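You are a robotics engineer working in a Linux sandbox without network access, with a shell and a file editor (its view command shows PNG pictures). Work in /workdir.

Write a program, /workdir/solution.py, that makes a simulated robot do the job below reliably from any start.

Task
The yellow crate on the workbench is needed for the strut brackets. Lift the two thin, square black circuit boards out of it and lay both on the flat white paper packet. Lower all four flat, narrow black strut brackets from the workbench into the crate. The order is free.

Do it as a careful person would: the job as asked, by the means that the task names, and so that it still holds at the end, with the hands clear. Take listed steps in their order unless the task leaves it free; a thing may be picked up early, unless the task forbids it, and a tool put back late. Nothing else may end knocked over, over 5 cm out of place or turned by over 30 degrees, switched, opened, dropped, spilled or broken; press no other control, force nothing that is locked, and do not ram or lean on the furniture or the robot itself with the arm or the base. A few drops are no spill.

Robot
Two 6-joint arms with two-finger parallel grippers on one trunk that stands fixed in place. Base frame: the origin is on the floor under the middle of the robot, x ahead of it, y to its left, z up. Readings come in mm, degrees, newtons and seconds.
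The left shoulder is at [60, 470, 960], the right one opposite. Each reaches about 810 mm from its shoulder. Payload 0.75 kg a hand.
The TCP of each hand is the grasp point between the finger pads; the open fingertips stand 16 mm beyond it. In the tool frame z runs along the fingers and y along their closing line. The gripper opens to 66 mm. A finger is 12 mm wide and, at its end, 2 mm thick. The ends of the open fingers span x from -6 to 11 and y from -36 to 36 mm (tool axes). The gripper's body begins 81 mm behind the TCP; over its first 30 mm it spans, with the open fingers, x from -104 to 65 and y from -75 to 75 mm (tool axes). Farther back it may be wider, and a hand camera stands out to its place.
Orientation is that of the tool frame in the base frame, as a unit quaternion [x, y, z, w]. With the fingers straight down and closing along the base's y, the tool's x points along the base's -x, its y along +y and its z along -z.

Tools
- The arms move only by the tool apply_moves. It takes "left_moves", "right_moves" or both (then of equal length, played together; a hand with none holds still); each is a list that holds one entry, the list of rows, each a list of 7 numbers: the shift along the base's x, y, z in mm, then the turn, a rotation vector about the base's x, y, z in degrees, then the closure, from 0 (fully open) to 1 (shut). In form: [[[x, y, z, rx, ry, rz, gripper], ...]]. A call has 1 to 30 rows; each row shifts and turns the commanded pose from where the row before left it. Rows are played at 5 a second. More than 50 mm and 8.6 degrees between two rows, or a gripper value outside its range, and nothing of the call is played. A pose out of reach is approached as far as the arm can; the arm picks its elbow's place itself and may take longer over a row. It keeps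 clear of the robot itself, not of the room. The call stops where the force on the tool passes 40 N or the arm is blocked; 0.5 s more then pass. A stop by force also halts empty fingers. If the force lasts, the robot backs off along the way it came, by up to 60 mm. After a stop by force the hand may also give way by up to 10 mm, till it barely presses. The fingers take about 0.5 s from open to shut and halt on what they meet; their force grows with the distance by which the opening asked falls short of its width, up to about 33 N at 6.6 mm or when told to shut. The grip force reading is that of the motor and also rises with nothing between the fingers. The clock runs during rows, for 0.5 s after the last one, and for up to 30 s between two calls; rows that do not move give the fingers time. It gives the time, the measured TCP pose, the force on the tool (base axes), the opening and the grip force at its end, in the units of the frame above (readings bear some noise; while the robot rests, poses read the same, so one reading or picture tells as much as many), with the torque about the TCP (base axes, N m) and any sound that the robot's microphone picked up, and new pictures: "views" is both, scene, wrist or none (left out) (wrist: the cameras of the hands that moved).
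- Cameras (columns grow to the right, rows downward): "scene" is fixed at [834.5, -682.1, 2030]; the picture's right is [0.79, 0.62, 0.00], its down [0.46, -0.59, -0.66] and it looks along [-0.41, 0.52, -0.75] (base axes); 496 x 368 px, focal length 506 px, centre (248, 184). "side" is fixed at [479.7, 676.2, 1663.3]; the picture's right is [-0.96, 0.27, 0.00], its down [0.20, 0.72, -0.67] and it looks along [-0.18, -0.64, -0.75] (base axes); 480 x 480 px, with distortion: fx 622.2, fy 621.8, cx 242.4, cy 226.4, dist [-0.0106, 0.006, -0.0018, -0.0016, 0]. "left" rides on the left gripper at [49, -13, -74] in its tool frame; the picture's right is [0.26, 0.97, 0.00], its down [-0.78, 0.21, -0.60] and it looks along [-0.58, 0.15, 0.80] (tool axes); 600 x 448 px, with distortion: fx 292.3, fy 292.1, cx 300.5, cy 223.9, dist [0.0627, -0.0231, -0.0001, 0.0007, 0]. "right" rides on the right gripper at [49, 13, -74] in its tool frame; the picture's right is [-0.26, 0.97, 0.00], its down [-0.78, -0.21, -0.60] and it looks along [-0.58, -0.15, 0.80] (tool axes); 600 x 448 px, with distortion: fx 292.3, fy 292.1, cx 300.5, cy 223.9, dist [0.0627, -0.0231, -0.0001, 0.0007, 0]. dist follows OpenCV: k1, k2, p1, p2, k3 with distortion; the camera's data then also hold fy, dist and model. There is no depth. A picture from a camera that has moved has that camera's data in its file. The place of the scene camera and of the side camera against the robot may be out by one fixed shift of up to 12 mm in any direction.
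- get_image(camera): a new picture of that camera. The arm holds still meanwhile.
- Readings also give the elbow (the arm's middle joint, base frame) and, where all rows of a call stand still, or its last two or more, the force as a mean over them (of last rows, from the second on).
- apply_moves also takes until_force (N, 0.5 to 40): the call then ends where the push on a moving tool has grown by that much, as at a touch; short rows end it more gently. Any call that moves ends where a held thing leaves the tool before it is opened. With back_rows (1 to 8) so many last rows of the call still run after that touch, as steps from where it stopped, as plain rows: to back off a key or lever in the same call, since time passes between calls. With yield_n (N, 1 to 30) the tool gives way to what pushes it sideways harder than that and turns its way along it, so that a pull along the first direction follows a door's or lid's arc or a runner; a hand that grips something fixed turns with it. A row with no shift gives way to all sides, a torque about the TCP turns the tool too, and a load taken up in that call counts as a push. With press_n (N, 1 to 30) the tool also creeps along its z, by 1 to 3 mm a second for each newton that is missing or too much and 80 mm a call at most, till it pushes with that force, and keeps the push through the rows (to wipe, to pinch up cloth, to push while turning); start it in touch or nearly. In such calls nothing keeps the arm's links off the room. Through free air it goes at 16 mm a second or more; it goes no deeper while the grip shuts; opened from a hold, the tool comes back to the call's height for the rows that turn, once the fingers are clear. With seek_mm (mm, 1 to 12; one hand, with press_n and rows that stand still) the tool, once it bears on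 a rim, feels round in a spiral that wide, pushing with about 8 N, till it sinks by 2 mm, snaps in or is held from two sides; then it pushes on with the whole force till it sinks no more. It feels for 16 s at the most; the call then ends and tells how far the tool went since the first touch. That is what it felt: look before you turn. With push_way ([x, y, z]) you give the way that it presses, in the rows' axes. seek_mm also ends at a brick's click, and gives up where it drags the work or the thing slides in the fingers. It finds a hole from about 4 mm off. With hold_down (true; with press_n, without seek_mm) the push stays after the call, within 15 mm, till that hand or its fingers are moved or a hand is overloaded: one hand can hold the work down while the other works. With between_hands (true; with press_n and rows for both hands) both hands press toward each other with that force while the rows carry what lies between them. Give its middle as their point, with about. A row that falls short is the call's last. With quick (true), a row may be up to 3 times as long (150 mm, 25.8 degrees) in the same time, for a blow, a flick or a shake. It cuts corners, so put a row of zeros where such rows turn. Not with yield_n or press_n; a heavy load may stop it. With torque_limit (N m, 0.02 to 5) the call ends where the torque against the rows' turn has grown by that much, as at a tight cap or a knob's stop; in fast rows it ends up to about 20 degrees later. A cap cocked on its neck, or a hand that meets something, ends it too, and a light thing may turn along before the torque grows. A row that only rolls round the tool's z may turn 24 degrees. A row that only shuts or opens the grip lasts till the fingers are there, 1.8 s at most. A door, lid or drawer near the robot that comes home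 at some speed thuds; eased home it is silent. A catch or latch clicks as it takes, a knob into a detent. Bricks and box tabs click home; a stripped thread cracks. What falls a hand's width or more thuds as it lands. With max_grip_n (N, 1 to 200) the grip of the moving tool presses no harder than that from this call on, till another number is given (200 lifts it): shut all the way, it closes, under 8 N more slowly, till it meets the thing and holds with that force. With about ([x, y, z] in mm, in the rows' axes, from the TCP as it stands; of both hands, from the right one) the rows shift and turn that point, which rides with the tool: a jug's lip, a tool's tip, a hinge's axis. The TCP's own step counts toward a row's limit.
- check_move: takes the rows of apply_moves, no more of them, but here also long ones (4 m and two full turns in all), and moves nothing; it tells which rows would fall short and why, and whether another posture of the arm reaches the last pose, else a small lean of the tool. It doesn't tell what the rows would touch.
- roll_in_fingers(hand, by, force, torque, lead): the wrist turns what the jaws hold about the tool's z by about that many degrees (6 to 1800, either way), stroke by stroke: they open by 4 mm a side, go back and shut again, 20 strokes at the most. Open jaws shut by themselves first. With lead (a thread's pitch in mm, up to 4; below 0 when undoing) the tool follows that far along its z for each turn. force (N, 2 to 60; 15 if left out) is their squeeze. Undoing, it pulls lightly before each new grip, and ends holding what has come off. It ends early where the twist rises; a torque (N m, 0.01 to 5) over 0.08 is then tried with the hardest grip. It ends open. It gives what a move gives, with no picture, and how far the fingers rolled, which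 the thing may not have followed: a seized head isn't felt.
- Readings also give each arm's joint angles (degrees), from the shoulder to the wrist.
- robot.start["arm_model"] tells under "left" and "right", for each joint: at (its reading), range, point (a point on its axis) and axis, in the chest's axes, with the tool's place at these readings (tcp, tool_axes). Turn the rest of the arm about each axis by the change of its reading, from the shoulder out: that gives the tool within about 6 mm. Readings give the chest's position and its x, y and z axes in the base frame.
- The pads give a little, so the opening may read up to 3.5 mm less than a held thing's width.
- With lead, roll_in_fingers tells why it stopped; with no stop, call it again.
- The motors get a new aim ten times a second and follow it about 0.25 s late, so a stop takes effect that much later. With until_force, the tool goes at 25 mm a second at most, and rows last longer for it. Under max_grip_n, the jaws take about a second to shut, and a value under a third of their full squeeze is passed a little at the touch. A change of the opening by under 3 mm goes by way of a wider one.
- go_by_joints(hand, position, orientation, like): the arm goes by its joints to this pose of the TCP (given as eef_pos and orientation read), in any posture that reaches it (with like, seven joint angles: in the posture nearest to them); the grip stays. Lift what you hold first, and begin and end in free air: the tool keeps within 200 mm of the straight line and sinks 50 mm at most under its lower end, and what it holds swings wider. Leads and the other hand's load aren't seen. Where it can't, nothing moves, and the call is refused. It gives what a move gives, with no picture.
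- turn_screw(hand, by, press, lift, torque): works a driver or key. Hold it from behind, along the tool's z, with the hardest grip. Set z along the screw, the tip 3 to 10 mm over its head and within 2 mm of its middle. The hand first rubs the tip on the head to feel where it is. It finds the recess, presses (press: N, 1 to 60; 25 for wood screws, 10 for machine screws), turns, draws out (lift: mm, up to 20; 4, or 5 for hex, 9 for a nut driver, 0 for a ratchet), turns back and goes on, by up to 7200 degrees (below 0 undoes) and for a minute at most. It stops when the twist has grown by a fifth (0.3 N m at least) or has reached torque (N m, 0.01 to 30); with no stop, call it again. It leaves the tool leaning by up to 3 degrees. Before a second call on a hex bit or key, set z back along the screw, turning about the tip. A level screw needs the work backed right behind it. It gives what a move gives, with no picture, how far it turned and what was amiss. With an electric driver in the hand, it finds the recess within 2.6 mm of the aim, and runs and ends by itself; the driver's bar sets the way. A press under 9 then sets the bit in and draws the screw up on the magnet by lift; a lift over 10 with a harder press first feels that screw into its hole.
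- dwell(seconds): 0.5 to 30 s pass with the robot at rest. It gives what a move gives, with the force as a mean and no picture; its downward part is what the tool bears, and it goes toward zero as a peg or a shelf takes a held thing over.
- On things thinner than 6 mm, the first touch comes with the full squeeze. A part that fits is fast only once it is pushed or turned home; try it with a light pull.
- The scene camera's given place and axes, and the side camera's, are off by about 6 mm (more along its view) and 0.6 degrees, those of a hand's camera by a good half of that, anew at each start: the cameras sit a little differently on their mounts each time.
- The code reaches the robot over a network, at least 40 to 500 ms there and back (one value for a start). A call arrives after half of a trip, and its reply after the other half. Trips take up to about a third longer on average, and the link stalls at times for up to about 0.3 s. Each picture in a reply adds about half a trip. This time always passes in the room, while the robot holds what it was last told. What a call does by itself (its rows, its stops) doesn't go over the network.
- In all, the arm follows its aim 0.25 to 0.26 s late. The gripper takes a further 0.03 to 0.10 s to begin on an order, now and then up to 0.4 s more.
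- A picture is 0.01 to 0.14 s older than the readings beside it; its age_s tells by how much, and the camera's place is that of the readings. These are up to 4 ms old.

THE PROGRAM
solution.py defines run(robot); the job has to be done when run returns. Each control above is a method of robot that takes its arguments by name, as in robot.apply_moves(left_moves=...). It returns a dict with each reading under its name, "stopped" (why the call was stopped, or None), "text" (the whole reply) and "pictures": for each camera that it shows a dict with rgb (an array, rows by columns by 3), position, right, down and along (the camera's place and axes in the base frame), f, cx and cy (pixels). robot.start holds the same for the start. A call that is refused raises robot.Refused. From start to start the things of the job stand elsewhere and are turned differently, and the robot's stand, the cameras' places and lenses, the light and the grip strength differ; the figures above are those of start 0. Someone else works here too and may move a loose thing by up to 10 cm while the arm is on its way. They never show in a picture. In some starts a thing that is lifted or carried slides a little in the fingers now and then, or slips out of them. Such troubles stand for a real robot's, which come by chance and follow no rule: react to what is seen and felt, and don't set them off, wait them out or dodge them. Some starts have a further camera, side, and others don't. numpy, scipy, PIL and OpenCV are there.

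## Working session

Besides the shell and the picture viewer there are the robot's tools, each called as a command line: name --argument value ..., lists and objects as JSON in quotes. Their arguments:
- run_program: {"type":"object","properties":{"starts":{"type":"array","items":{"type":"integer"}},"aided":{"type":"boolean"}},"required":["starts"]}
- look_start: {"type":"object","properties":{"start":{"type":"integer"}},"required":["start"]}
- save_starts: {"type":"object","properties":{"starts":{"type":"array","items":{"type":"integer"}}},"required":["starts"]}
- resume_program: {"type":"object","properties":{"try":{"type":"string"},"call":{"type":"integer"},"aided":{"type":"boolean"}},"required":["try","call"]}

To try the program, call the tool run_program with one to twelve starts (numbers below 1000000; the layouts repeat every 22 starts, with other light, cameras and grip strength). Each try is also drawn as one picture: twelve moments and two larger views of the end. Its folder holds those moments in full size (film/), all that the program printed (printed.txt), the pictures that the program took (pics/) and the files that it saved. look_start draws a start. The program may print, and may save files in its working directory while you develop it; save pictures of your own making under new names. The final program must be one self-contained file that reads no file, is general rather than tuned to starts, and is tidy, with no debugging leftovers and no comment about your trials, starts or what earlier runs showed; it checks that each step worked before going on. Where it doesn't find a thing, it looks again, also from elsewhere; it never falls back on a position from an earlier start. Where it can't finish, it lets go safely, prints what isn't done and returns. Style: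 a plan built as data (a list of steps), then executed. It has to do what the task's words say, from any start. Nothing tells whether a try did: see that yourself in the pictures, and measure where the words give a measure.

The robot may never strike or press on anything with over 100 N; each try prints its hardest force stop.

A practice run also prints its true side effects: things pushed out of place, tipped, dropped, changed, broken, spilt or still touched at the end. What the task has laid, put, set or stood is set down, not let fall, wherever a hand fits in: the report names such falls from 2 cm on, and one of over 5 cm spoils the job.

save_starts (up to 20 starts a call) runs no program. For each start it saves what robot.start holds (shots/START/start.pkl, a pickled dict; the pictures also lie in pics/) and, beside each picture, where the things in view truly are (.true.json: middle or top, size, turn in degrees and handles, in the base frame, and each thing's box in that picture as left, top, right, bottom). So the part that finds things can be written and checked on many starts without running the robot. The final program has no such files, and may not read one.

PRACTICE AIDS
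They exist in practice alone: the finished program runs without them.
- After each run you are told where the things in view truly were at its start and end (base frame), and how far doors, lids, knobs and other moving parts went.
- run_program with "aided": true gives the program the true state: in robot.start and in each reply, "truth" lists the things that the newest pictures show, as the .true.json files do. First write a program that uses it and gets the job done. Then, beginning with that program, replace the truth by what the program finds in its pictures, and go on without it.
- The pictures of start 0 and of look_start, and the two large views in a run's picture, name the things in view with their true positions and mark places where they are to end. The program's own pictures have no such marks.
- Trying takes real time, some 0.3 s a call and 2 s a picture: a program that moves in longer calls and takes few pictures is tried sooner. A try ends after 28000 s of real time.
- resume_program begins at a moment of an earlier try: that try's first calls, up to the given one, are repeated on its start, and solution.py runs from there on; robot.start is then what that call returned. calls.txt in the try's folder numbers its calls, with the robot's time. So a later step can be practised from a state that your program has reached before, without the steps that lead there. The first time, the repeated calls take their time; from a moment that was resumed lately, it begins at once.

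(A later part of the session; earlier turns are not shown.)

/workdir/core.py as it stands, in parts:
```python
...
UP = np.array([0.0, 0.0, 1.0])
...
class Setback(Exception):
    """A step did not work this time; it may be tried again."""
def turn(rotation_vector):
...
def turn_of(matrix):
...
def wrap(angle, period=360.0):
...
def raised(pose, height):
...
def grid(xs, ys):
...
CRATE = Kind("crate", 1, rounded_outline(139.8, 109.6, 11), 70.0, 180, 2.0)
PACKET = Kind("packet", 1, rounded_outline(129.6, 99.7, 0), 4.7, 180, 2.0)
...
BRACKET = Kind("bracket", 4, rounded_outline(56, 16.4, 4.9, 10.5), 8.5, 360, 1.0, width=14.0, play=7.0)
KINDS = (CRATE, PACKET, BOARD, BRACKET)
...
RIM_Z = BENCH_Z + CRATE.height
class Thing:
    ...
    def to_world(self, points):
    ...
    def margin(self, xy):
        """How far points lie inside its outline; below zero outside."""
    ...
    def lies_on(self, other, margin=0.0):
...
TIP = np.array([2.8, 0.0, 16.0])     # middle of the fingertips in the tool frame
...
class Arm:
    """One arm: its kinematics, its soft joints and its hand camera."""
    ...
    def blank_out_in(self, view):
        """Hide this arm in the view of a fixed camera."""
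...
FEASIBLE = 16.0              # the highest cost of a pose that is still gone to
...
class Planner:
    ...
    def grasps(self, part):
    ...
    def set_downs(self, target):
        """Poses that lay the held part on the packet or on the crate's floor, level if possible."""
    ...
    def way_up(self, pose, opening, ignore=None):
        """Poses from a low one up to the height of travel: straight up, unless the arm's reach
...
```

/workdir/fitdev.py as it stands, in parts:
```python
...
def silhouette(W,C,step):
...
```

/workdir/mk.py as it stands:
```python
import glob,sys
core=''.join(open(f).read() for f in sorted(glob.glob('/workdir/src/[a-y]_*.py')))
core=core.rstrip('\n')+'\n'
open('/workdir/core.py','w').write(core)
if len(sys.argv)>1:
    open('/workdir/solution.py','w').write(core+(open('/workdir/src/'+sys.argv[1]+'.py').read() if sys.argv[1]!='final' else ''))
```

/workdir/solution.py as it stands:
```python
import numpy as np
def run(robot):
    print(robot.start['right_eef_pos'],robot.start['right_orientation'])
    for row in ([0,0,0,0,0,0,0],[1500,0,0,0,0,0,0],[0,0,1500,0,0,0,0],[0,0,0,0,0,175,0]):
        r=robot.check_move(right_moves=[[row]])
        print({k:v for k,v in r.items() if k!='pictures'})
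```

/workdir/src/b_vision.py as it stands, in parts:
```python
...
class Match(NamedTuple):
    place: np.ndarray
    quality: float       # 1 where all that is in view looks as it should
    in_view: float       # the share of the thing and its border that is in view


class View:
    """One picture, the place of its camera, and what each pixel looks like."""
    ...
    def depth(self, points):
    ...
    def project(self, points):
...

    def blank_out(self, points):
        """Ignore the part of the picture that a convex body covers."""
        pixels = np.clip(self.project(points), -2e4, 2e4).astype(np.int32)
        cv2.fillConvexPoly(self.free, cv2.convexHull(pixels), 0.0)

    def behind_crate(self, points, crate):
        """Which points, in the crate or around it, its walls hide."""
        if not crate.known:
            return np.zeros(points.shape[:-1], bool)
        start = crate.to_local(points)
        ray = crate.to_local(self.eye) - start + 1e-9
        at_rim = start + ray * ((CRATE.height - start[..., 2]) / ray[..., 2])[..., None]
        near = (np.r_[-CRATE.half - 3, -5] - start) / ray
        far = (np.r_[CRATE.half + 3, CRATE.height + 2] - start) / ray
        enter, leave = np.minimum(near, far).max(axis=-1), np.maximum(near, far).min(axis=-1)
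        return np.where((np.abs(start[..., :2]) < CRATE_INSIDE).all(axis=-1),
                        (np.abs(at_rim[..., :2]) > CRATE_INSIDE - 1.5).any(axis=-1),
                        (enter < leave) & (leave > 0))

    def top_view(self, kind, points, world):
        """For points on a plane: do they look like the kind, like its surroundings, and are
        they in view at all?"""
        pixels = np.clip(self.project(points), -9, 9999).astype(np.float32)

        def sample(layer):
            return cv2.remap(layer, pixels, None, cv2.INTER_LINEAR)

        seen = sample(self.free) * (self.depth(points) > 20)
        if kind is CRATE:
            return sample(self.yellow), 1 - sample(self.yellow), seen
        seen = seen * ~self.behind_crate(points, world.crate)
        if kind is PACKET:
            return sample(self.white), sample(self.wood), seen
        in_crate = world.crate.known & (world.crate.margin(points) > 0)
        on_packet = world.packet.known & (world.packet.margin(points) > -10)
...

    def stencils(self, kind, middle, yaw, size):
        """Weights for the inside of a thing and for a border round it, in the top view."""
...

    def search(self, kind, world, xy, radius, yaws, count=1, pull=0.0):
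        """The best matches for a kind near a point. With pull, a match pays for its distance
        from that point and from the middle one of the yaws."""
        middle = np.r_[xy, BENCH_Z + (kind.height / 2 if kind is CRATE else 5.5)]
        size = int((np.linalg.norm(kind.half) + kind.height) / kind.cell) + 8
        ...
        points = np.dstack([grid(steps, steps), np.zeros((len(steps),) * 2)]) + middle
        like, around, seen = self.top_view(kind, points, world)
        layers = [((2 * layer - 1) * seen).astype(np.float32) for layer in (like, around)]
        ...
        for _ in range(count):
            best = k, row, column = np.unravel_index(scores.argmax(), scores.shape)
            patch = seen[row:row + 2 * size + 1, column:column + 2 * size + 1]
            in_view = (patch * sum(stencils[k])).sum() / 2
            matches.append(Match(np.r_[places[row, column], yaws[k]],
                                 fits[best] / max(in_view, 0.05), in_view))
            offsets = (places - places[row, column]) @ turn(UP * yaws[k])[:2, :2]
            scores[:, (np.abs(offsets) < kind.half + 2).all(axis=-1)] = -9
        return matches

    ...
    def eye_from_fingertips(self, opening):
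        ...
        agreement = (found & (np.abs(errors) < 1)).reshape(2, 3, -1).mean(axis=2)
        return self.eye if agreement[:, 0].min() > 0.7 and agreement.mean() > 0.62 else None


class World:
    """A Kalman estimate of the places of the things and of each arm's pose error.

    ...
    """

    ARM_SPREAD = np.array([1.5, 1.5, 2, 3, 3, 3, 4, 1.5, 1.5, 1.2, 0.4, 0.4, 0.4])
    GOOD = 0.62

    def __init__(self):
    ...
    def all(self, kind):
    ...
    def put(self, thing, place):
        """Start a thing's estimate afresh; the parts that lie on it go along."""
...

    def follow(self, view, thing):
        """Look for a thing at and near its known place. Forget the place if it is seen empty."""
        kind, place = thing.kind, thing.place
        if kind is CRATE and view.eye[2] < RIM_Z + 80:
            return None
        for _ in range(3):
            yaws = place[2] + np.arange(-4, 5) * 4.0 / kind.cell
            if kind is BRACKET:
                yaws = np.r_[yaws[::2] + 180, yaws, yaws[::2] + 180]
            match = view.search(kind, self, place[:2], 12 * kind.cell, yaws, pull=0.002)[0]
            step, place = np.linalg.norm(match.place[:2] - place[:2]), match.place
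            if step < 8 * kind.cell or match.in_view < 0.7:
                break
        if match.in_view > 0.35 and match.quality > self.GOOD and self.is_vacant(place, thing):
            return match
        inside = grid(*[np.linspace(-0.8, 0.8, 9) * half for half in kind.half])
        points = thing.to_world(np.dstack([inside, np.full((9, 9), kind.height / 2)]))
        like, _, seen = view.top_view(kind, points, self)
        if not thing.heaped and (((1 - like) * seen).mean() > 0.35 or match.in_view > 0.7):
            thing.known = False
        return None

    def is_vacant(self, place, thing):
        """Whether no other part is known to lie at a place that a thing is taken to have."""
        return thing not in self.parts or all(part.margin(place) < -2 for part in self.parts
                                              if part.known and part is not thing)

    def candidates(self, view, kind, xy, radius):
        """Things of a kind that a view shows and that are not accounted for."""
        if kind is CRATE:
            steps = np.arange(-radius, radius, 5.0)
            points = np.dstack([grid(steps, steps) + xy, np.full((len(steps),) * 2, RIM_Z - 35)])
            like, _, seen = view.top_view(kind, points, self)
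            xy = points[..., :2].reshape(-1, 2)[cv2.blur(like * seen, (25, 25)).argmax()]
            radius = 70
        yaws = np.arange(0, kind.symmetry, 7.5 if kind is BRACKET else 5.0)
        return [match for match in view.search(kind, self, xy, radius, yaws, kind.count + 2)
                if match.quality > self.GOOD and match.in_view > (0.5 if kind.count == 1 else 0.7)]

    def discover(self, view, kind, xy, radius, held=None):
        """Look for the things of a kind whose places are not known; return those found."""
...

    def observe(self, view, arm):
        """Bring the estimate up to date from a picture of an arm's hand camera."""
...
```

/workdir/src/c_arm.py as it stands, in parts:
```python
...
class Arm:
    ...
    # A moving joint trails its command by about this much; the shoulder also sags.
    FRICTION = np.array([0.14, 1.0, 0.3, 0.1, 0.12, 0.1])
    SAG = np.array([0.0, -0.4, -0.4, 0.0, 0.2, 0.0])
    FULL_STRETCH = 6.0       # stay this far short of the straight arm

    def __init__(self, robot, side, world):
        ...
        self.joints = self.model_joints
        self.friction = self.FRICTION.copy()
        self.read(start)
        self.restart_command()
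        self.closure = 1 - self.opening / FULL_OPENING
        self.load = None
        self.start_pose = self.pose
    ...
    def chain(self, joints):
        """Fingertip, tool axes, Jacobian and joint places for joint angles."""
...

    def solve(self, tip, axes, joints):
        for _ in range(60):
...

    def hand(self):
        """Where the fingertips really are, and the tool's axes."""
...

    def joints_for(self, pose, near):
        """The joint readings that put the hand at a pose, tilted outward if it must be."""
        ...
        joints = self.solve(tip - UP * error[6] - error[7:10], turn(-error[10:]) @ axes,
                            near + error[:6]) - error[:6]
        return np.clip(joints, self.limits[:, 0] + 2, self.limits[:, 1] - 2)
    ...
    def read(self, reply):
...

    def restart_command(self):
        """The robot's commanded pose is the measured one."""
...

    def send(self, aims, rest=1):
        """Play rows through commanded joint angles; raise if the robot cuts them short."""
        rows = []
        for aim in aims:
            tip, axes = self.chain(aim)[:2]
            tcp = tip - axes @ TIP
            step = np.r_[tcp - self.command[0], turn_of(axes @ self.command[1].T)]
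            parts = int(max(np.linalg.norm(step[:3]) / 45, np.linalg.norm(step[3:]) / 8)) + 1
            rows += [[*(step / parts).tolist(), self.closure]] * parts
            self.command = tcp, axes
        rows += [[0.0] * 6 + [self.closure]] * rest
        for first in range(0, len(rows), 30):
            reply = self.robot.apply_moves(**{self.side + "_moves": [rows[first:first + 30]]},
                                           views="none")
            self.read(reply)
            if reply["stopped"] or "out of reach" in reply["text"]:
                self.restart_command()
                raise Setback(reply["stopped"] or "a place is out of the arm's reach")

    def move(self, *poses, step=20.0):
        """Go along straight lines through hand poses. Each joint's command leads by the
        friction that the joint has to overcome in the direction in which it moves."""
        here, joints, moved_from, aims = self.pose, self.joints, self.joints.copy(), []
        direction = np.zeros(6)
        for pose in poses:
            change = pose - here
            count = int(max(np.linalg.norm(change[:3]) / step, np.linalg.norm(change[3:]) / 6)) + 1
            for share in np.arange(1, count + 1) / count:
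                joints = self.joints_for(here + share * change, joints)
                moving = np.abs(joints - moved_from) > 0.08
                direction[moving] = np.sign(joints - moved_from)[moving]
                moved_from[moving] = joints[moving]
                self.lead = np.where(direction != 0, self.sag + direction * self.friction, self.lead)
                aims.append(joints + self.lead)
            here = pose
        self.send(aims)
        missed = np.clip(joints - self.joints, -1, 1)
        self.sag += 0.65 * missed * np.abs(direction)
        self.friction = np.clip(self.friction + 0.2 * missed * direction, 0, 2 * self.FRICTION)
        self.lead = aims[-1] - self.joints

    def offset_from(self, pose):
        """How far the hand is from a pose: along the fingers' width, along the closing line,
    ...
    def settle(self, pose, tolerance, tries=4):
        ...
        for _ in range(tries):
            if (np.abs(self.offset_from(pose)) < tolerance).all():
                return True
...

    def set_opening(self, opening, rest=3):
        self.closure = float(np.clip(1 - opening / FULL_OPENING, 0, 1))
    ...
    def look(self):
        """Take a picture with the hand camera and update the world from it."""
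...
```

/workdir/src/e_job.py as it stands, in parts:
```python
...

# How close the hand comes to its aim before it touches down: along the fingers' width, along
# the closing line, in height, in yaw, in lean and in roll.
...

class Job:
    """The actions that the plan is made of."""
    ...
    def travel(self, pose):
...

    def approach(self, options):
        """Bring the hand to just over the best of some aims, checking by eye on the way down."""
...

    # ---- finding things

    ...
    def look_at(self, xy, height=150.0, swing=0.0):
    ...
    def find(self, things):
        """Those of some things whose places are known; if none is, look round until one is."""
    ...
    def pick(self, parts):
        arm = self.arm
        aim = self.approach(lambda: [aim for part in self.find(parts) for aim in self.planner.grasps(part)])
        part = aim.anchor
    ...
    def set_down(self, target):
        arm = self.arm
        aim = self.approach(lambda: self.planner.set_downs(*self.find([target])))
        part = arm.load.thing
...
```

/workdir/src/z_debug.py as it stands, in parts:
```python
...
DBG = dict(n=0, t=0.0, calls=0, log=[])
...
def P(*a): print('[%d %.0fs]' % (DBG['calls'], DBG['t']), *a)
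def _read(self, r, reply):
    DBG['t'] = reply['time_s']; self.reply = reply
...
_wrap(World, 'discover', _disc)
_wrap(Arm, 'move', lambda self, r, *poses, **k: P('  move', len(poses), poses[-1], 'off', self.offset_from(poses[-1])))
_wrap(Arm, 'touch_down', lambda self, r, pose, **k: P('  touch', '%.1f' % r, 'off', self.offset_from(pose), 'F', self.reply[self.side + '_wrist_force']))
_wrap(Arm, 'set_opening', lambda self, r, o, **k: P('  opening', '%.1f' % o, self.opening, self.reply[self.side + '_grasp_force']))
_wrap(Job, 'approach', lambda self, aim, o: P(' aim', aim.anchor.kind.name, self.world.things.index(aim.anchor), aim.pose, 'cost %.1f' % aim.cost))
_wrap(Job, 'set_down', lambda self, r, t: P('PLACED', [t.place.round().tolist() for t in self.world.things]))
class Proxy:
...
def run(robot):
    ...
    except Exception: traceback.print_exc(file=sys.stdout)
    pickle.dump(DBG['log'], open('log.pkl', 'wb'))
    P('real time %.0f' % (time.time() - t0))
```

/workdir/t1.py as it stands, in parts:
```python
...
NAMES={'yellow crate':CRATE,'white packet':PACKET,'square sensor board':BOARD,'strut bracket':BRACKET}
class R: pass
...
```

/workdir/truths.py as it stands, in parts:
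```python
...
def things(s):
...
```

```bash
cd /workdir && python3 - <<'E'
s=open('src/c_arm.py').read()
s=s.replace("""    FRICTION = np.array([0.14, 1.0, 0.3, 0.1, 0.12, 0.1])
    SAG = np.array([0.0, -0.4, -0.4, 0.0, 0.2, 0.0])
""","""    FRICTION = np.array([0.14, 1.1, 0.35, 0.1, 0.12, 0.1])
    SAG = np.array([0.0, -0.22, -0.3, 0.0, 0.05, 0.0])
""")
s=s.replace("""        self.friction = self.FRICTION.copy()
        self.read(start)
        self.restart_command()
""","""        self.read(start)
        self.friction, self.sag, self.lead = self.FRICTION.copy(), self.SAG.copy(), self.SAG.copy()
        self.command = self.tool_at(self.joints + self.lead)
""")
old=s[s.index("    def solve("):s.index("    def hand(self)")]
new='''    def tool_at(self, joints):
        tip, axes = self.chain(joints)[:2]
        return tip - axes @ TIP, axes

    def solve(self, tip, axes, joints, shoulder=None):
        """Joint angles for a fingertip place and tool axes. With the shoulder's angle given,
        the axes give way."""
        weights, joints = np.array([1, 1, 1, 0.3, 0.3, 0.3]), joints.copy()
        joints[1] = joints[1] if shoulder is None else shoulder
        for _ in range(60):
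            at, turned, jacobian, _ = self.chain(joints)
            error = np.r_[tip - at, turn_of(axes @ turned.T)] * weights
            jacobian = jacobian * weights[:, None] * [1, shoulder is None, 1, 1, 1, 1]
            step = np.linalg.solve(jacobian.T @ jacobian + 1e-3 * np.eye(6), jacobian.T @ error)
            joints += step * min(1, 10 / (np.abs(step).max() + 1e-9))
            if np.abs(step).max() < 0.005:
                break
        return joints

'''
s=s.replace(old,new)
s=s.replace("def joints_for(self, pose, near):","def joints_for(self, pose, near, shoulder=None):")
s=s.replace("""                            near + error[:6]) - error[:6]""","""                            near + error[:6], shoulder and shoulder + error[1]) - error[:6]""")
old=s[s.index("    def restart_command"):s.index("    def set_opening")]
new='''    def send(self, aims, rest=1):
        """Play rows through commanded joint angles; raise if the robot cuts them short."""
        rows = []
        for aim in aims:
            tcp, axes = self.tool_at(aim)
            step = np.r_[tcp - self.command[0], turn_of(axes @ self.command[1].T)]
            parts = int(max(np.linalg.norm(step[:3]) / 45, np.linalg.norm(step[3:]) / 8)) + 1
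            rows += [[*(step / parts).tolist(), self.closure]] * parts
            self.command = tcp, axes
        rows += [[0.0] * 6 + [self.closure]] * rest
        for first in range(0, len(rows), 30):
            reply = self.robot.apply_moves(**{self.side + "_moves": [rows[first:first + 30]]},
                                           views="none")
            self.read(reply)
            if reply["stopped"] or "out of reach" in reply["text"]:
                self.command, self.lead = (self.tcp, self.axes), np.zeros(6)
                raise Setback(reply["stopped"] or "a place is out of the arm's reach")
        if aims:
            self.lead = aims[-1] - self.joints

    def move(self, *poses, step=20.0, shoulder=None, in_free_air=True):
        """Go along straight lines through hand poses, ending with the shoulder's angle if one is
        given. Each joint's command leads by the friction that the joint has to overcome."""
        way, here = [], self.pose
        for pose in poses:
            change = pose - here
            count = int(max(np.linalg.norm(change[:3]) / step, np.linalg.norm(change[3:]) / 6)) + 1
            way += [here + change * (k + 1) / count for k in range(count)]
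            here = pose
        joints, moved_from, direction, aims = self.joints, self.joints.copy(), np.zeros(6), []
        for pose in way:
            joints = self.joints_for(pose, joints, shoulder if pose is way[-1] else None)
            moving = np.abs(joints - moved_from) > 0.08
            direction[moving] = np.sign(joints - moved_from)[moving]
            moved_from[moving] = joints[moving]
            resting = np.r_[self.lead[0], self.sag[1], self.lead[2:]]
            aims.append(joints + np.where(direction, self.sag + direction * self.friction, resting))
        self.send(aims)
        if in_free_air:
            missed = np.clip(joints - self.joints, -1, 1)
            self.sag += 0.65 * missed * np.abs(direction)
            self.friction = np.clip(self.friction + 0.2 * missed * direction, 0, 2 * self.FRICTION)

    def settle(self, pose, height):
        """Bring the hand exactly over a pose, with the shoulder where it will be in that pose:
        its friction is too coarse for the last millimetres, which the other joints make."""
        for _ in range(5):
            shoulder = self.joints_for(pose, self.joints)[1]
            if abs(shoulder - self.joints[1]) < 0.5:
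                offset = self.pose - raised(pose, height)
                along, across = offset[:2] @ turn(UP * pose[3])[:2, :2]
                if abs(along) < 2.5 and abs(across) < 1 and abs(offset[2]) < 4 and abs(offset[3]) < 2:
                    return
                shoulder = self.joints[1]
            self.move(raised(pose, height), shoulder=shoulder)

    def touch_down(self, pose):
        """Lower the settled hand to a pose, and on, until it stays behind; then stop pressing.
        Return how high over that pose it touched."""
        first = self.pose[2] - pose[2] - 4
        for height in (*np.arange(first, 2, -4), *np.arange(0, -16, -2.5)):
            self.move(raised(pose, height), shoulder=self.joints[1], in_free_air=False)
            if self.pose[2] - pose[2] > height + 3.5:
                self.send([self.joints + self.sag], rest=0)
                return self.pose[2] - pose[2]
        raise Setback("the hand met nothing where it should touch")

'''
s=s.replace(old,new)
open('src/c_arm.py','w').write(s)

s=open('src/b_vision.py').read()
s=s.replace('''    quality: float       # 1 where all that is in view looks as it should
    in_view: float       # the share of the thing and its border that is in view
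''','''    quality: float       # 1 where all of the thing and its border that is in view looks as it should
    in_view: float       # the share of the thing, or of its border if less, that is in view
''')
old=s[s.index("    def top_view("):s.index("    def stencils")]
new='''    def top_view(self, thing, points):
        """For points on a plane: do they look like a thing, like its surroundings, and are they
        in view at all? Other known things hide them."""
        world, pixels = thing.world, np.clip(self.project(points), -9, 9999).astype(np.float32)

        def sample(layer):
            return cv2.remap(layer, pixels, None, cv2.INTER_LINEAR)

        if thing is world.crate:
            return sample(self.yellow), 1 - sample(self.yellow), sample(self.free) * (self.depth(points) > 20)
        free = self.free.copy()
        for part in world.parts:
            corners = part.to_world(part.kind.corners)
            if part.known and part is not thing and self.depth(corners).min() > 20:
                cv2.fillConvexPoly(free, self.silhouette(corners), 0.0)
        seen = sample(free) * (self.depth(points) > 20) * ~self.behind_crate(points, world.crate)
        if thing is world.packet:
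            return sample(self.white), sample(self.wood), seen
        in_crate = world.crate.known & (world.crate.margin(points) > 0)
        on_packet = world.packet.known & (world.packet.margin(points) > -10)
        around = np.maximum(sample(self.wood), sample(self.white) * on_packet)
        return (np.where(in_crate, sample(self.grey), sample(self.dark)),
                np.where(in_crate, 1 - sample(self.grey), around), seen)

'''
s=s.replace(old,new)
old=s[s.index("    def blank_out(self"):s.index("    def behind_crate")]
new='''    def silhouette(self, corners):
        return cv2.convexHull(np.clip(self.project(corners), -2e4, 2e4).round().astype(np.int32))

    def blank_out(self, corners):
        """Ignore the part of the picture that a convex body covers."""
        cv2.fillConvexPoly(self.free, self.silhouette(corners), 0.0)

'''
s=s.replace(old,new)
s=s.replace('''    def search(self, kind, world, xy, radius, yaws, count=1, pull=0.0):
        """The best matches for a kind near a point. With pull, a match pays for its distance
        from that point and from the middle one of the yaws."""
''','''    def search(self, thing, xy, radius, yaws, count=1, pull=0.0):
        """The best matches for a thing near a point. With pull, a match pays for its distance
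        from that point and from the middle one of the yaws."""
        kind = thing.kind
''')
s=s.replace("like, around, seen = self.top_view(kind, points, world)","like, around, seen = self.top_view(thing, points)")
old=s[s.index("            best = k, row, column"):s.index("            offsets = (places - places[row")]
new='''            k, row, column = np.unravel_index(scores.argmax(), scores.shape)
            patch = np.s_[row:row + 2 * size + 1, column:column + 2 * size + 1]
            agreeing = np.array([(layer[patch] * stencil).sum() for layer, stencil in zip(layers, stencils[k])])
            in_view = np.array([(seen[patch] * stencil).sum() for stencil in stencils[k]])
            matches.append(Match(np.r_[places[row, column], yaws[k]],
                                 (agreeing / np.maximum(in_view, 0.02)).min(), in_view.min()))
'''
s=s.replace(old,new)
s=s.replace("    GOOD = 0.62\n","    GOOD, POOR = 0.5, 0.25       # qualities of a match\n")
old=s[s.index("    def follow(self"):s.index("    def observe")]
new='''    def follow(self, view, thing):
        """Look for a thing at and near its known place. Forget the place if it is not there."""
        kind, place = thing.kind, thing.place
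        if kind is CRATE and view.eye[2] < RIM_Z + 80:
            return None
        for _ in range(3):
            yaws = place[2] + np.arange(-4, 5) * 4.0 / kind.cell
            if kind is BRACKET:
                yaws = np.r_[yaws[::2] + 180, yaws, yaws[::2] + 180]
            match = view.search(thing, place[:2], 12 * kind.cell, yaws, pull=0.002)[0]
            step, place = np.linalg.norm(match.place[:2] - place[:2]), match.place
            if step < 8 * kind.cell or match.in_view < 0.5:
                break
        visible = match.in_view > (0.15 if thing.margin(view.eye) > -50 else 0.35)
        if visible and match.quality > self.GOOD:
            return match
        inside = grid(*[np.linspace(-0.8, 0.8, 9) * half for half in kind.half])
        like, _, seen = view.top_view(thing, thing.to_world(np.dstack([inside, np.full((9, 9), kind.height / 2)])))
        if not thing.heaped and (((1 - like) * seen).mean() > 0.35 or visible and match.quality < self.POOR):
            thing.known = False
        return None

    def candidates(self, view, thing, xy, radius):
        """The places where a view shows a thing like this one that is not accounted for."""
        kind = thing.kind
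        if kind is CRATE:
            steps = np.arange(-radius, radius, 5.0)
            points = np.dstack([grid(steps, steps) + xy, np.full((len(steps),) * 2, RIM_Z - 35)])
            like, _, seen = view.top_view(thing, points)
            xy = points[..., :2].reshape(-1, 2)[cv2.blur(like * seen, (25, 25)).argmax()]
            radius = 70
        yaws = np.arange(0, kind.symmetry, 7.5 if kind is BRACKET else 5.0)
        return [match.place for match in view.search(thing, xy, radius, yaws, kind.count + 2)
                if match.quality > self.GOOD and match.in_view > (0.4 if kind.count == 1 else 0.6)]

    def discover(self, view, kind, xy, radius, held=None):
        """Look for the things of a kind whose places are not known; return those found."""
        missing = [thing for thing in self.all(kind) if not thing.known and thing is not held]
        found = []
        for place in self.candidates(view, missing[0], xy, radius)[:len(missing)] if missing else []:
            thing = min(missing, key=lambda thing: np.linalg.norm(thing.xy - place[:2]))
            self.put(thing, place)
            missing.remove(thing)
            found.append(thing)
        return found

'''
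s=s.replace(old,new)
open('src/b_vision.py','w').write(s)

s=open('src/e_job.py').read()
old=s[s.index("# How close the hand"):s.index("class Job")]
s=s.replace(old,'''LOOK_HEIGHT, HOVER = 42.0, 13.0      # heights over an aim at which the hand halts on its way down


''')
old=s[s.index("    def approach("):s.index("    # ---- finding things")]
new='''    def descend(self, aim, height):
        arm = self.arm
        way = self.planner.way_up(aim.pose, aim.opening, None if arm.load else aim.anchor)
        arm.move(*[pose for pose in way[::-1] if aim.pose[2] + height < pose[2] < arm.pose[2] + 7],
                 step=10)

    def approach(self, things, aims_at):
        """Bring the hand to just over the best aim at some things, checking by eye on the way."""
        arm, crate = self.arm, self.world.crate
        for attempt in range(5):
            thing = self.find(things)[0]
            if attempt or arm.load or thing.lies_on(crate, -5):
                self.look_at(crate.xy if thing.lies_on(crate, -5) else thing.xy, 135)
            self.find([crate])
            aim = min((aim for thing in self.find(things) for aim in aims_at(thing)), key=lambda aim: aim.cost)
            if aim.cost > FEASIBLE:
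                raise Setback(f"the hand has no room at the {aim.anchor.kind.name}")
            self.travel(self.planner.way_up(aim.pose, aim.opening, None if arm.load else aim.anchor)[-1])
            if not arm.load:
                arm.set_opening(aim.opening)
            arm.look()
            if aim.stale:
                continue
            self.descend(aim, LOOK_HEIGHT - 1)
            arm.look()
            if aim.stale:
                continue
            self.descend(aim, HOVER + 7)
            arm.settle(aim.pose, HOVER)
            if not arm.load:
                arm.look()
                aim.anchor.known = aim.anchor.in_sight
                if aim.stale:
                    continue
                arm.settle(aim.pose, HOVER)
            return aim
        raise Setback(f"the {things[0].kind.name} keeps turning up elsewhere")

'''
s=s.replace(old,new)
s=s.replace("self.approach(lambda: [aim for part in self.find(parts) for aim in self.planner.grasps(part)])","self.approach(parts, self.planner.grasps)")
s=s.replace("self.approach(lambda: self.planner.set_downs(*self.find([target])))","self.approach([target], self.planner.set_downs)")
open('src/e_job.py','w').write(s)

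s=open('src/z_debug.py').read()
s=s.replace("self.offset_from(poses[-1])","off(self, poses[-1])").replace("self.offset_from(pose)","off(self, pose)")
s=s.replace("def _read(","""def off(arm, pose):
    o = arm.pose - pose
    return np.r_[o[:2] @ turn(UP * pose[3])[:2, :2], o[2], wrap(o[3:])]
_observe = World.observe
def observe(self, view, arm):
    DBG.setdefault('looks', []).append(dict(call=DBG['calls'], mean=self.mean.copy(), spread=self.spread.copy(), known=[t.known for t in self.things],
        joints=arm.joints, opening=arm.opening, eye=arm.eye, side=arm.side, load=arm.load and (self.things.index(arm.load.thing), arm.load.middle, arm.load.axes)))
    _observe(self, view, arm)
World.observe = observe
def _read(""")
s=s.replace("lambda self, aim, o:","lambda self, aim, *o:")
s=s.replace("    pickle.dump(DBG['log'], open('log.pkl', 'wb'))","    pickle.dump(DBG['log'], open('log.pkl', 'wb')); pickle.dump(DBG.get('looks'), open('looks.pkl', 'wb'))")
s=s.replace("P('real time %.0f' % (time.time() - t0))","P('real time %.0f cpu %.0f' % (time.time() - t0, time.process_time()))")
s=s.replace("P('  move', len(poses), poses[-1], 'off', off(self, poses[-1]))","P('  move', len(poses), poses[-1], 'off', off(self, poses[-1]), 'lead', self.lead[[1, 2, 4]])")
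s=s.replace("[t.place.round().tolist() for t in self.world.things]","' '.join('%d,%d,%d' % tuple(t.place) for t in self.world.things)")
open('src/z_debug.py','w').write(s)
E
python3 mk.py z_debug; python3 t2.py 1 4 15 | cut -c1-112 | grep -v '^\[' | awk 'NR%15<8 && NR%15>0'; python3 t1.py > v/t1.txt; grep -c . v/t1.txt; awk '{n=0; for(i=3;i<=10;i++) if($i!="-") c[i]++} END{for(i=3;i<=10;i++) printf c[i]" "}' v/t1.txt
```

```text
scene -1,8,5      1,10,-2     -           -           0,11,-0     1,10,2      -1,9,-2     -          
a     -1,8,5      -2,3,1      -           -           -1,1,2      -2,-1,1     -3,1,2      -1,-1,1     01001111 n
b     -1,8,5      -0,-7,-3    4,-0,-2     5,1,-2      -3,-2,-2    -2,-1,-2    -1,-2,-2    -4,-0,-3    01110111 [
c     2,0,-1      -1,-5,-2    1,-1,-1     1,0,-1      -3,-1,-1    -2,-1,-2    -2,-2,-1    -3,-1,-2    11110000 [
d     1,1,-1      -2,-4,-1    1,-1,-1     1,0,-1      -3,-1,-1    -2,-1,-1    -2,-1,-1    -3,-1,-2    10110000 [
e     1,1,-1      -1,-3,-1    1,0,-1      1,1,-1      -2,-1,-1    -2,-0,-1    -1,-1,-1    -3,-0,-1    10110010 [
f     1,2,-1      -1,-3,-1    1,-1,-0     1,0,-1      -1,-1,-1    -1,-1,-1    -1,-1,-1    -2,-0,-1    10101111 [
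scene -12,14,0    -10,8,-2    -           -           -12,10,-2   -11,11,-0   -           -          
a     -12,14,0    6,-1,-2     -           -           5,3,-2      4,5,-2      6,3,-2      5,3,-2      01001111 n
b     2,2,1       4,3,0       2,1,1       1,2,1       3,2,1       4,1,0       3,2,1       4,2,1       11111111 [
c     1,0,1       1,4,0       1,-1,1      0,0,1       2,1,1       4,-0,1      2,2,1       4,2,1       11110110 [
d     1,-0,1      1,3,0       1,-1,1      0,-0,1      2,0,1       3,0,2       2,2,1       3,1,1       10110100 [
e     -1,-1,1     -2,1,-0     -2,-3,1     -2,-2,1     -0,-1,176   0,-2,1      -1,-1,1     1,-0,1      10111010 [
f     -2,-0,0     -2,0,-0     -2,-3,1     -2,-2,1     -1,-2,0     -0,-1,0     -1,-1,1     -0,-1,1     10011111 [
scene 14,16,0     12,13,2     -           -           11,12,-0    9,12,-2     10,12,-4    10,13,2    
a     14,16,0     9,-4,0      -           -           8,-4,-0     8,-5,-0     7,-5,-0     7,-4,-1     01001111 [
b     7,-2,1      9,-3,1      6,-3,0      6,-4,0      7,-3,1      8,-5,1      7,-6,0      7,-4,-0     10111111 [
c     10,-1,0     7,-1,1      9,-1,0      9,-1,0      8,-2,0      9,-3,0      9,-3,0      8,-2,-0     11110010 [
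d     10,-1,0     6,-1,1      9,-1,-0     10,-1,0     8,-1,0      9,-2,0      9,-2,0      8,-2,-0     10110010 [
e     10,-0,-1    5,-2,0      9,-1,-0     9,-1,-0     8,-2,0      8,-3,-0     7,-3,-0     8,-2,-1     10111000 [
f     9,0,-0      5,-3,0      8,-2,0      9,-2,-0     7,-2,-0     8,-3,-0     7,-3,-0     8,-2,-1     10111111 [
80
76 74 16 2 75 71 56 37 
```

```bash
cd /workdir && sed -i 's/agreement\[:, 0\].min() > 0.7 and/agreement[:, 0].min() > 0.5 and/' src/b_vision.py && python3 mk.py z_debug && python3 t3.py | head -3 | cut -c1-260; cat > t7.py <<'E'
from t1 import *
import core
res={}
for s in range(40):
    st=pickle.load(open(f'shots/{s}/start.pkl','rb'));r=R();r.start=st
    for cam in('scene','side'):
        w=World();arms=[Arm(r,h,w) for h in('left','right')]
        v=View(st['pictures'][cam])
        for a in arms: a.blank_out_in(v)
        T=things(s);orig=v.search;got=[]
        def srch(*a,**k):
            m=orig(*a,**k);got.append((a[0].kind,m));return m
        v.search=srch;w.GOOD=0.2
        w.discover(v,CRATE,np.array([450,0]),600)
        if w.crate.known:
            for k in KINDS[1:]: w.discover(v,k,w.crate.xy,400 if k is PACKET else 280)
        for k,ms in got:
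            for m in ms:
                d=min(np.linalg.norm(x['centre'][:2]-m.place[:2]) for x in T if NAMES.get(x['name']) is k) if any(NAMES.get(x['name']) is k for x in T) else 999
                res.setdefault((k.name,d<40),[]).append((m.quality,m.in_view,s,cam,d))
for k,v in sorted(res.items()):
    lim=0.4 if k[0] in('crate','packet') else 0.6
    q=np.array([x[0] for x in v if x[1]>lim])
    print(k,len(v),len(q),np.percentile(q,[0,5,25,50,75,95,100]).round(2).tolist() if len(q) else '')
print([(round(float(x[0]),2),round(float(x[1]),2),x[2],x[3]) for x in res['crate',True] if x[0]<0.6 or x[1]<0.5])
E
python3 t7.py
```

```text
[ 44.9  12.8 -90.4] start:41.1,10.3,-88.4 a:41.0,10.3,-88.3 b:41.1,10.3,-88.3 c:41.0,10.2,-88.2 d:41.2,10.3,-88.6 e:- f:- g:41.1,10.3,-88.3 h:41.0,10.2,-88.3 h2:41.0,10.2,-88.3 h3:- i:- j:41.0,10.2,-88.3 k:41.1,10.2,-88.3 l:41.1,10.3,-88.3
[ 46.2  13.3 -90.1] start:48.1,12.7,-91.3 a:48.0,12.7,-91.4 b:48.1,12.7,-91.2 c:48.1,12.7,-91.4 d:48.1,12.7,-91.3 e:48.1,12.6,-91.5 f:48.0,12.7,-91.3 g:48.1,12.7,-91.3 h:- h2:48.0,12.7,-91.2 h3:- i:- j:48.0,12.7,-91.2 k:- l:48.0,12.7,-91.3
[ 46.5  12.5 -90.6] start:- a:47.8,12.5,-88.8 b:47.8,12.5,-89.0 c:47.8,12.5,-88.9 d:48.0,12.5,-89.1 e:47.9,12.4,-89.1 f:- g:47.8,12.4,-88.8 h:47.8,12.4,-88.7 h2:47.8,12.4,-88.7 h3:- i:- j:47.8,12.4,-88.8 k:47.8,12.4,-88.8 l:47.8,12.4,-88.8
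('board', np.False_) 227 227 [-0.44, -0.25, -0.1, 0.03, 0.19, 0.35, 0.41]
('board', np.True_) 93 56 [-0.09, 0.07, 0.28, 0.46, 0.59, 0.73, 0.8]
('bracket', np.False_) 89 81 [-0.29, -0.25, -0.12, 0.08, 0.26, 0.41, 0.45]
('bracket', np.True_) 391 324 [-0.16, -0.07, 0.34, 0.53, 0.65, 0.77, 0.84]
('crate', np.False_) 159 159 [-0.32, -0.17, -0.06, -0.0, 0.05, 0.21, 0.34]
('crate', np.True_) 81 81 [0.23, 0.5, 0.64, 0.72, 0.79, 0.84, 0.88]
('packet', np.False_) 163 160 [-0.47, -0.42, -0.27, -0.11, 0.03, 0.5, 0.62]
('packet', np.True_) 77 77 [0.72, 0.79, 0.84, 0.88, 0.91, 0.94, 0.95]
[(0.59, 1.0, 1, 'scene'), (0.52, 1.0, 1, 'side'), (0.6, 0.65, 5, 'side'), (0.48, 0.96, 6, 'scene'), (0.44, 1.0, 8, 'scene'), (0.5, 1.0, 11, 'scene'), (0.46, 1.0, 12, 'scene'), (0.58, 1.0, 17, 'side'), (0.56, 1.0, 18, 'side'), (0.23, 0.84, 19, 'side'), (0.59, 1.0, 23, 'scene'), (0.72, 0.42, 26, 'scene'), (0.6, 1.0, 26, 'side'), (0.52, 1.0, 29, 'side'), (0.54, 0.78, 31, 'scene'), (0.58, 0.74, 37, 'side')]
```

run_program --starts '[2]'

```text
start 2: the program ran to its end; ended at 400 s after 301 calls; force stops 0; side effects: none; picture: runs/008_start2/film.png
truly, at the start (base frame, mm): square sensor board middle [364.0, -20.0, 907.0], turned -90.0 degrees; white packet middle [566.0, -156.0, 902.0], turned -179.0 degrees; square sensor board middle [415.0, -20.0, 908.0], turned -90.0 degrees; strut bracket middle [427.0, -153.0, 904.0], turned 141.0 degrees; yellow crate middle [389.0, -20.0, 936.0], turned -90.0 degrees; strut bracket middle [472.0, -140.0, 904.0], turned -126.0 degrees; strut bracket middle [470.0, -183.0, 904.0], turned -127.0 degrees; strut bracket middle [419.0, -206.0, 904.0], turned -124.0 degrees
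truly, at the end (base frame, mm): square sensor board middle [558.0, -189.0, 907.0], turned -83.0 degrees; white packet middle [567.0, -158.0, 902.0], turned -179.0 degrees; square sensor board middle [565.0, -130.0, 907.0], turned -76.0 degrees; strut bracket middle [419.0, -32.0, 917.0], turned -174.0 degrees; yellow crate middle [386.0, -25.0, 935.0], turned -87.0 degrees; strut bracket middle [354.0, -42.0, 908.0], turned -176.0 degrees; strut bracket middle [362.0, -11.0, 908.0], turned -175.0 degrees; strut bracket middle [417.0, -34.0, 908.0], turned -176.0 degrees
ff [ 0.7 -0.2 -0.6 -0.1 -0.   0.2] lead [-0.6 -0.8  0.3]
[280 368s]   move 1 [ 432.7 -153.6  900.5  -38.6    6.     0. ] off [ 0.6 -0.2  0.7 -0.  -0.   0.2] lead [-0.7 -0.4 -0.2]
[281 369s]   move 1 [ 432.7 -153.6  898.   -38.6    6.     0. ] off [ 0.7  0.2  3.1 -0.  -0.1  0.3] lead [-0.6 -0.1 -0.7]
[282 370s]   move 1 [ 432.7 -153.6  895.5  -38.6    6.     0. ] off [ 0.6  0.3  5.6 -0.   0.   0.8] lead [-0.4  0.  -0.8]
[283 371s]   touch 1.7 off [ 0.9  0.8  1.7 -0.   0.   0.8] F [-9.3, -9.0, -3.6]
[284 372s]   opening 0.0 12.8 28.6
[285 375s]   move 7 [ 434.1 -153.3  995.   -38.6    6.     0.8] off [ 0.7  0.9  0.3 -0.2  0.1  0.2] lead [-2.  -1.3  0.2]
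[286 379s]   move 1 [ 365.8  -54.9 1035.    53.2    6.5    0. ] off [ 0.8 -1.1 -2.6 -0.4 -0.1  0.7] lead [ 0.3 -1.4  0.5]
[287 379s] look 64 [ 367  -55 1035   53    6    1] ssss-sks cr0.55/0.28 pa0.82/0.38 bo0.61/0.52 bo0.77/0.90 br0.75/0.65 br0.85/0.41
[288 383s]   move 1 [425.2 -32.  995.    5.3  15.7   6.5] off [-1.5 -0.1 -0.5  0.4  0.  -0.2] lead [ 0.6 -1.9  0.4]
[289 383s] look 65 [424 -32 994   6  16   6] skkk-ksk cr0.90/0.24 br0.85/0.23
[290 386s]   move 5 [425.2 -31.9 951.6   5.5  12.5   3.3] off [ 0.2  0.8  0.4 -0.   0.3  0.1] lead [ 0.6 -2.   0.8]
[291 386s] look 66 [425 -31 952   5  13   3] kkkk-kkk 
[292 387s]   move 2 [425.2 -31.9 937.6   5.5  11.5   2.2] off [-0.   0.5 -0.5 -0.1  0.  -0.1] lead [ 0.4 -1.7  0.6]
[293 388s]   move 1 [425.2 -31.9 922.6   5.5  10.4   1.2] off [ 0.3  0.5 -0.1  0.1 -0.1 -0. ] lead [ 0.5 -1.9  0.9]
[293 388s]  aim crate 0 [425.2 -31.9 909.6   5.5  10.4   1.2] cost 4.4
[294 389s]   move 1 [425.2 -31.9 918.4   5.5  10.4   1.2] off [-1.4 -1.2 -0.5  0.2 -0.5 -0.3] lead [-0.6 -1.1  0.3]
[295 390s]   move 1 [425.2 -31.9 914.4   5.5  10.4   1.2] off [-0.1 -0.1  1.9  0.2 -0.1 -0. ] lead [-0.7 -0.5  0.1]
[296 391s]   move 1 [425.2 -31.9 909.6   5.5  10.4   1.2] off [0.8 0.  6.7 0.2 0.2 0.2] lead [-0.5  0.  -0.3]
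[297 392s]   touch 6.9 off [0.9 0.  6.9 0.2 0.4 0.2] F [9.9, 14.6, 4.8]
[298 394s]   opening 19.6 19.7 0.1
[299 396s]   move 6 [426.5 -31.9 995.    5.7  15.3   5.6] off [ 0.5 -0.3 -7.4  0.3 -0.4 -0.5] lead [-0.  -2.3  1.2]
[300 396s] look 67 [427 -32 988   6  15   5] skkkskkk cr0.81/0.26 br0.90/0.16
[300 396s] PLACED 392,-24,2 574,-158,-89 566,-192,6 573,-131,14 425,-31,185 367,-10,-175 422,-31,-177 360,-39,-177
[301 400s]   move 1 [ 266.3 -230.5 1141.8   -0.    -0.3   -0.3] off [-1.9 -4.4 10.6  0.2  0.8  0.6] lead [-1.2  0.   0.1]
Done.
[301 400s] real time 575 cpu 46
```

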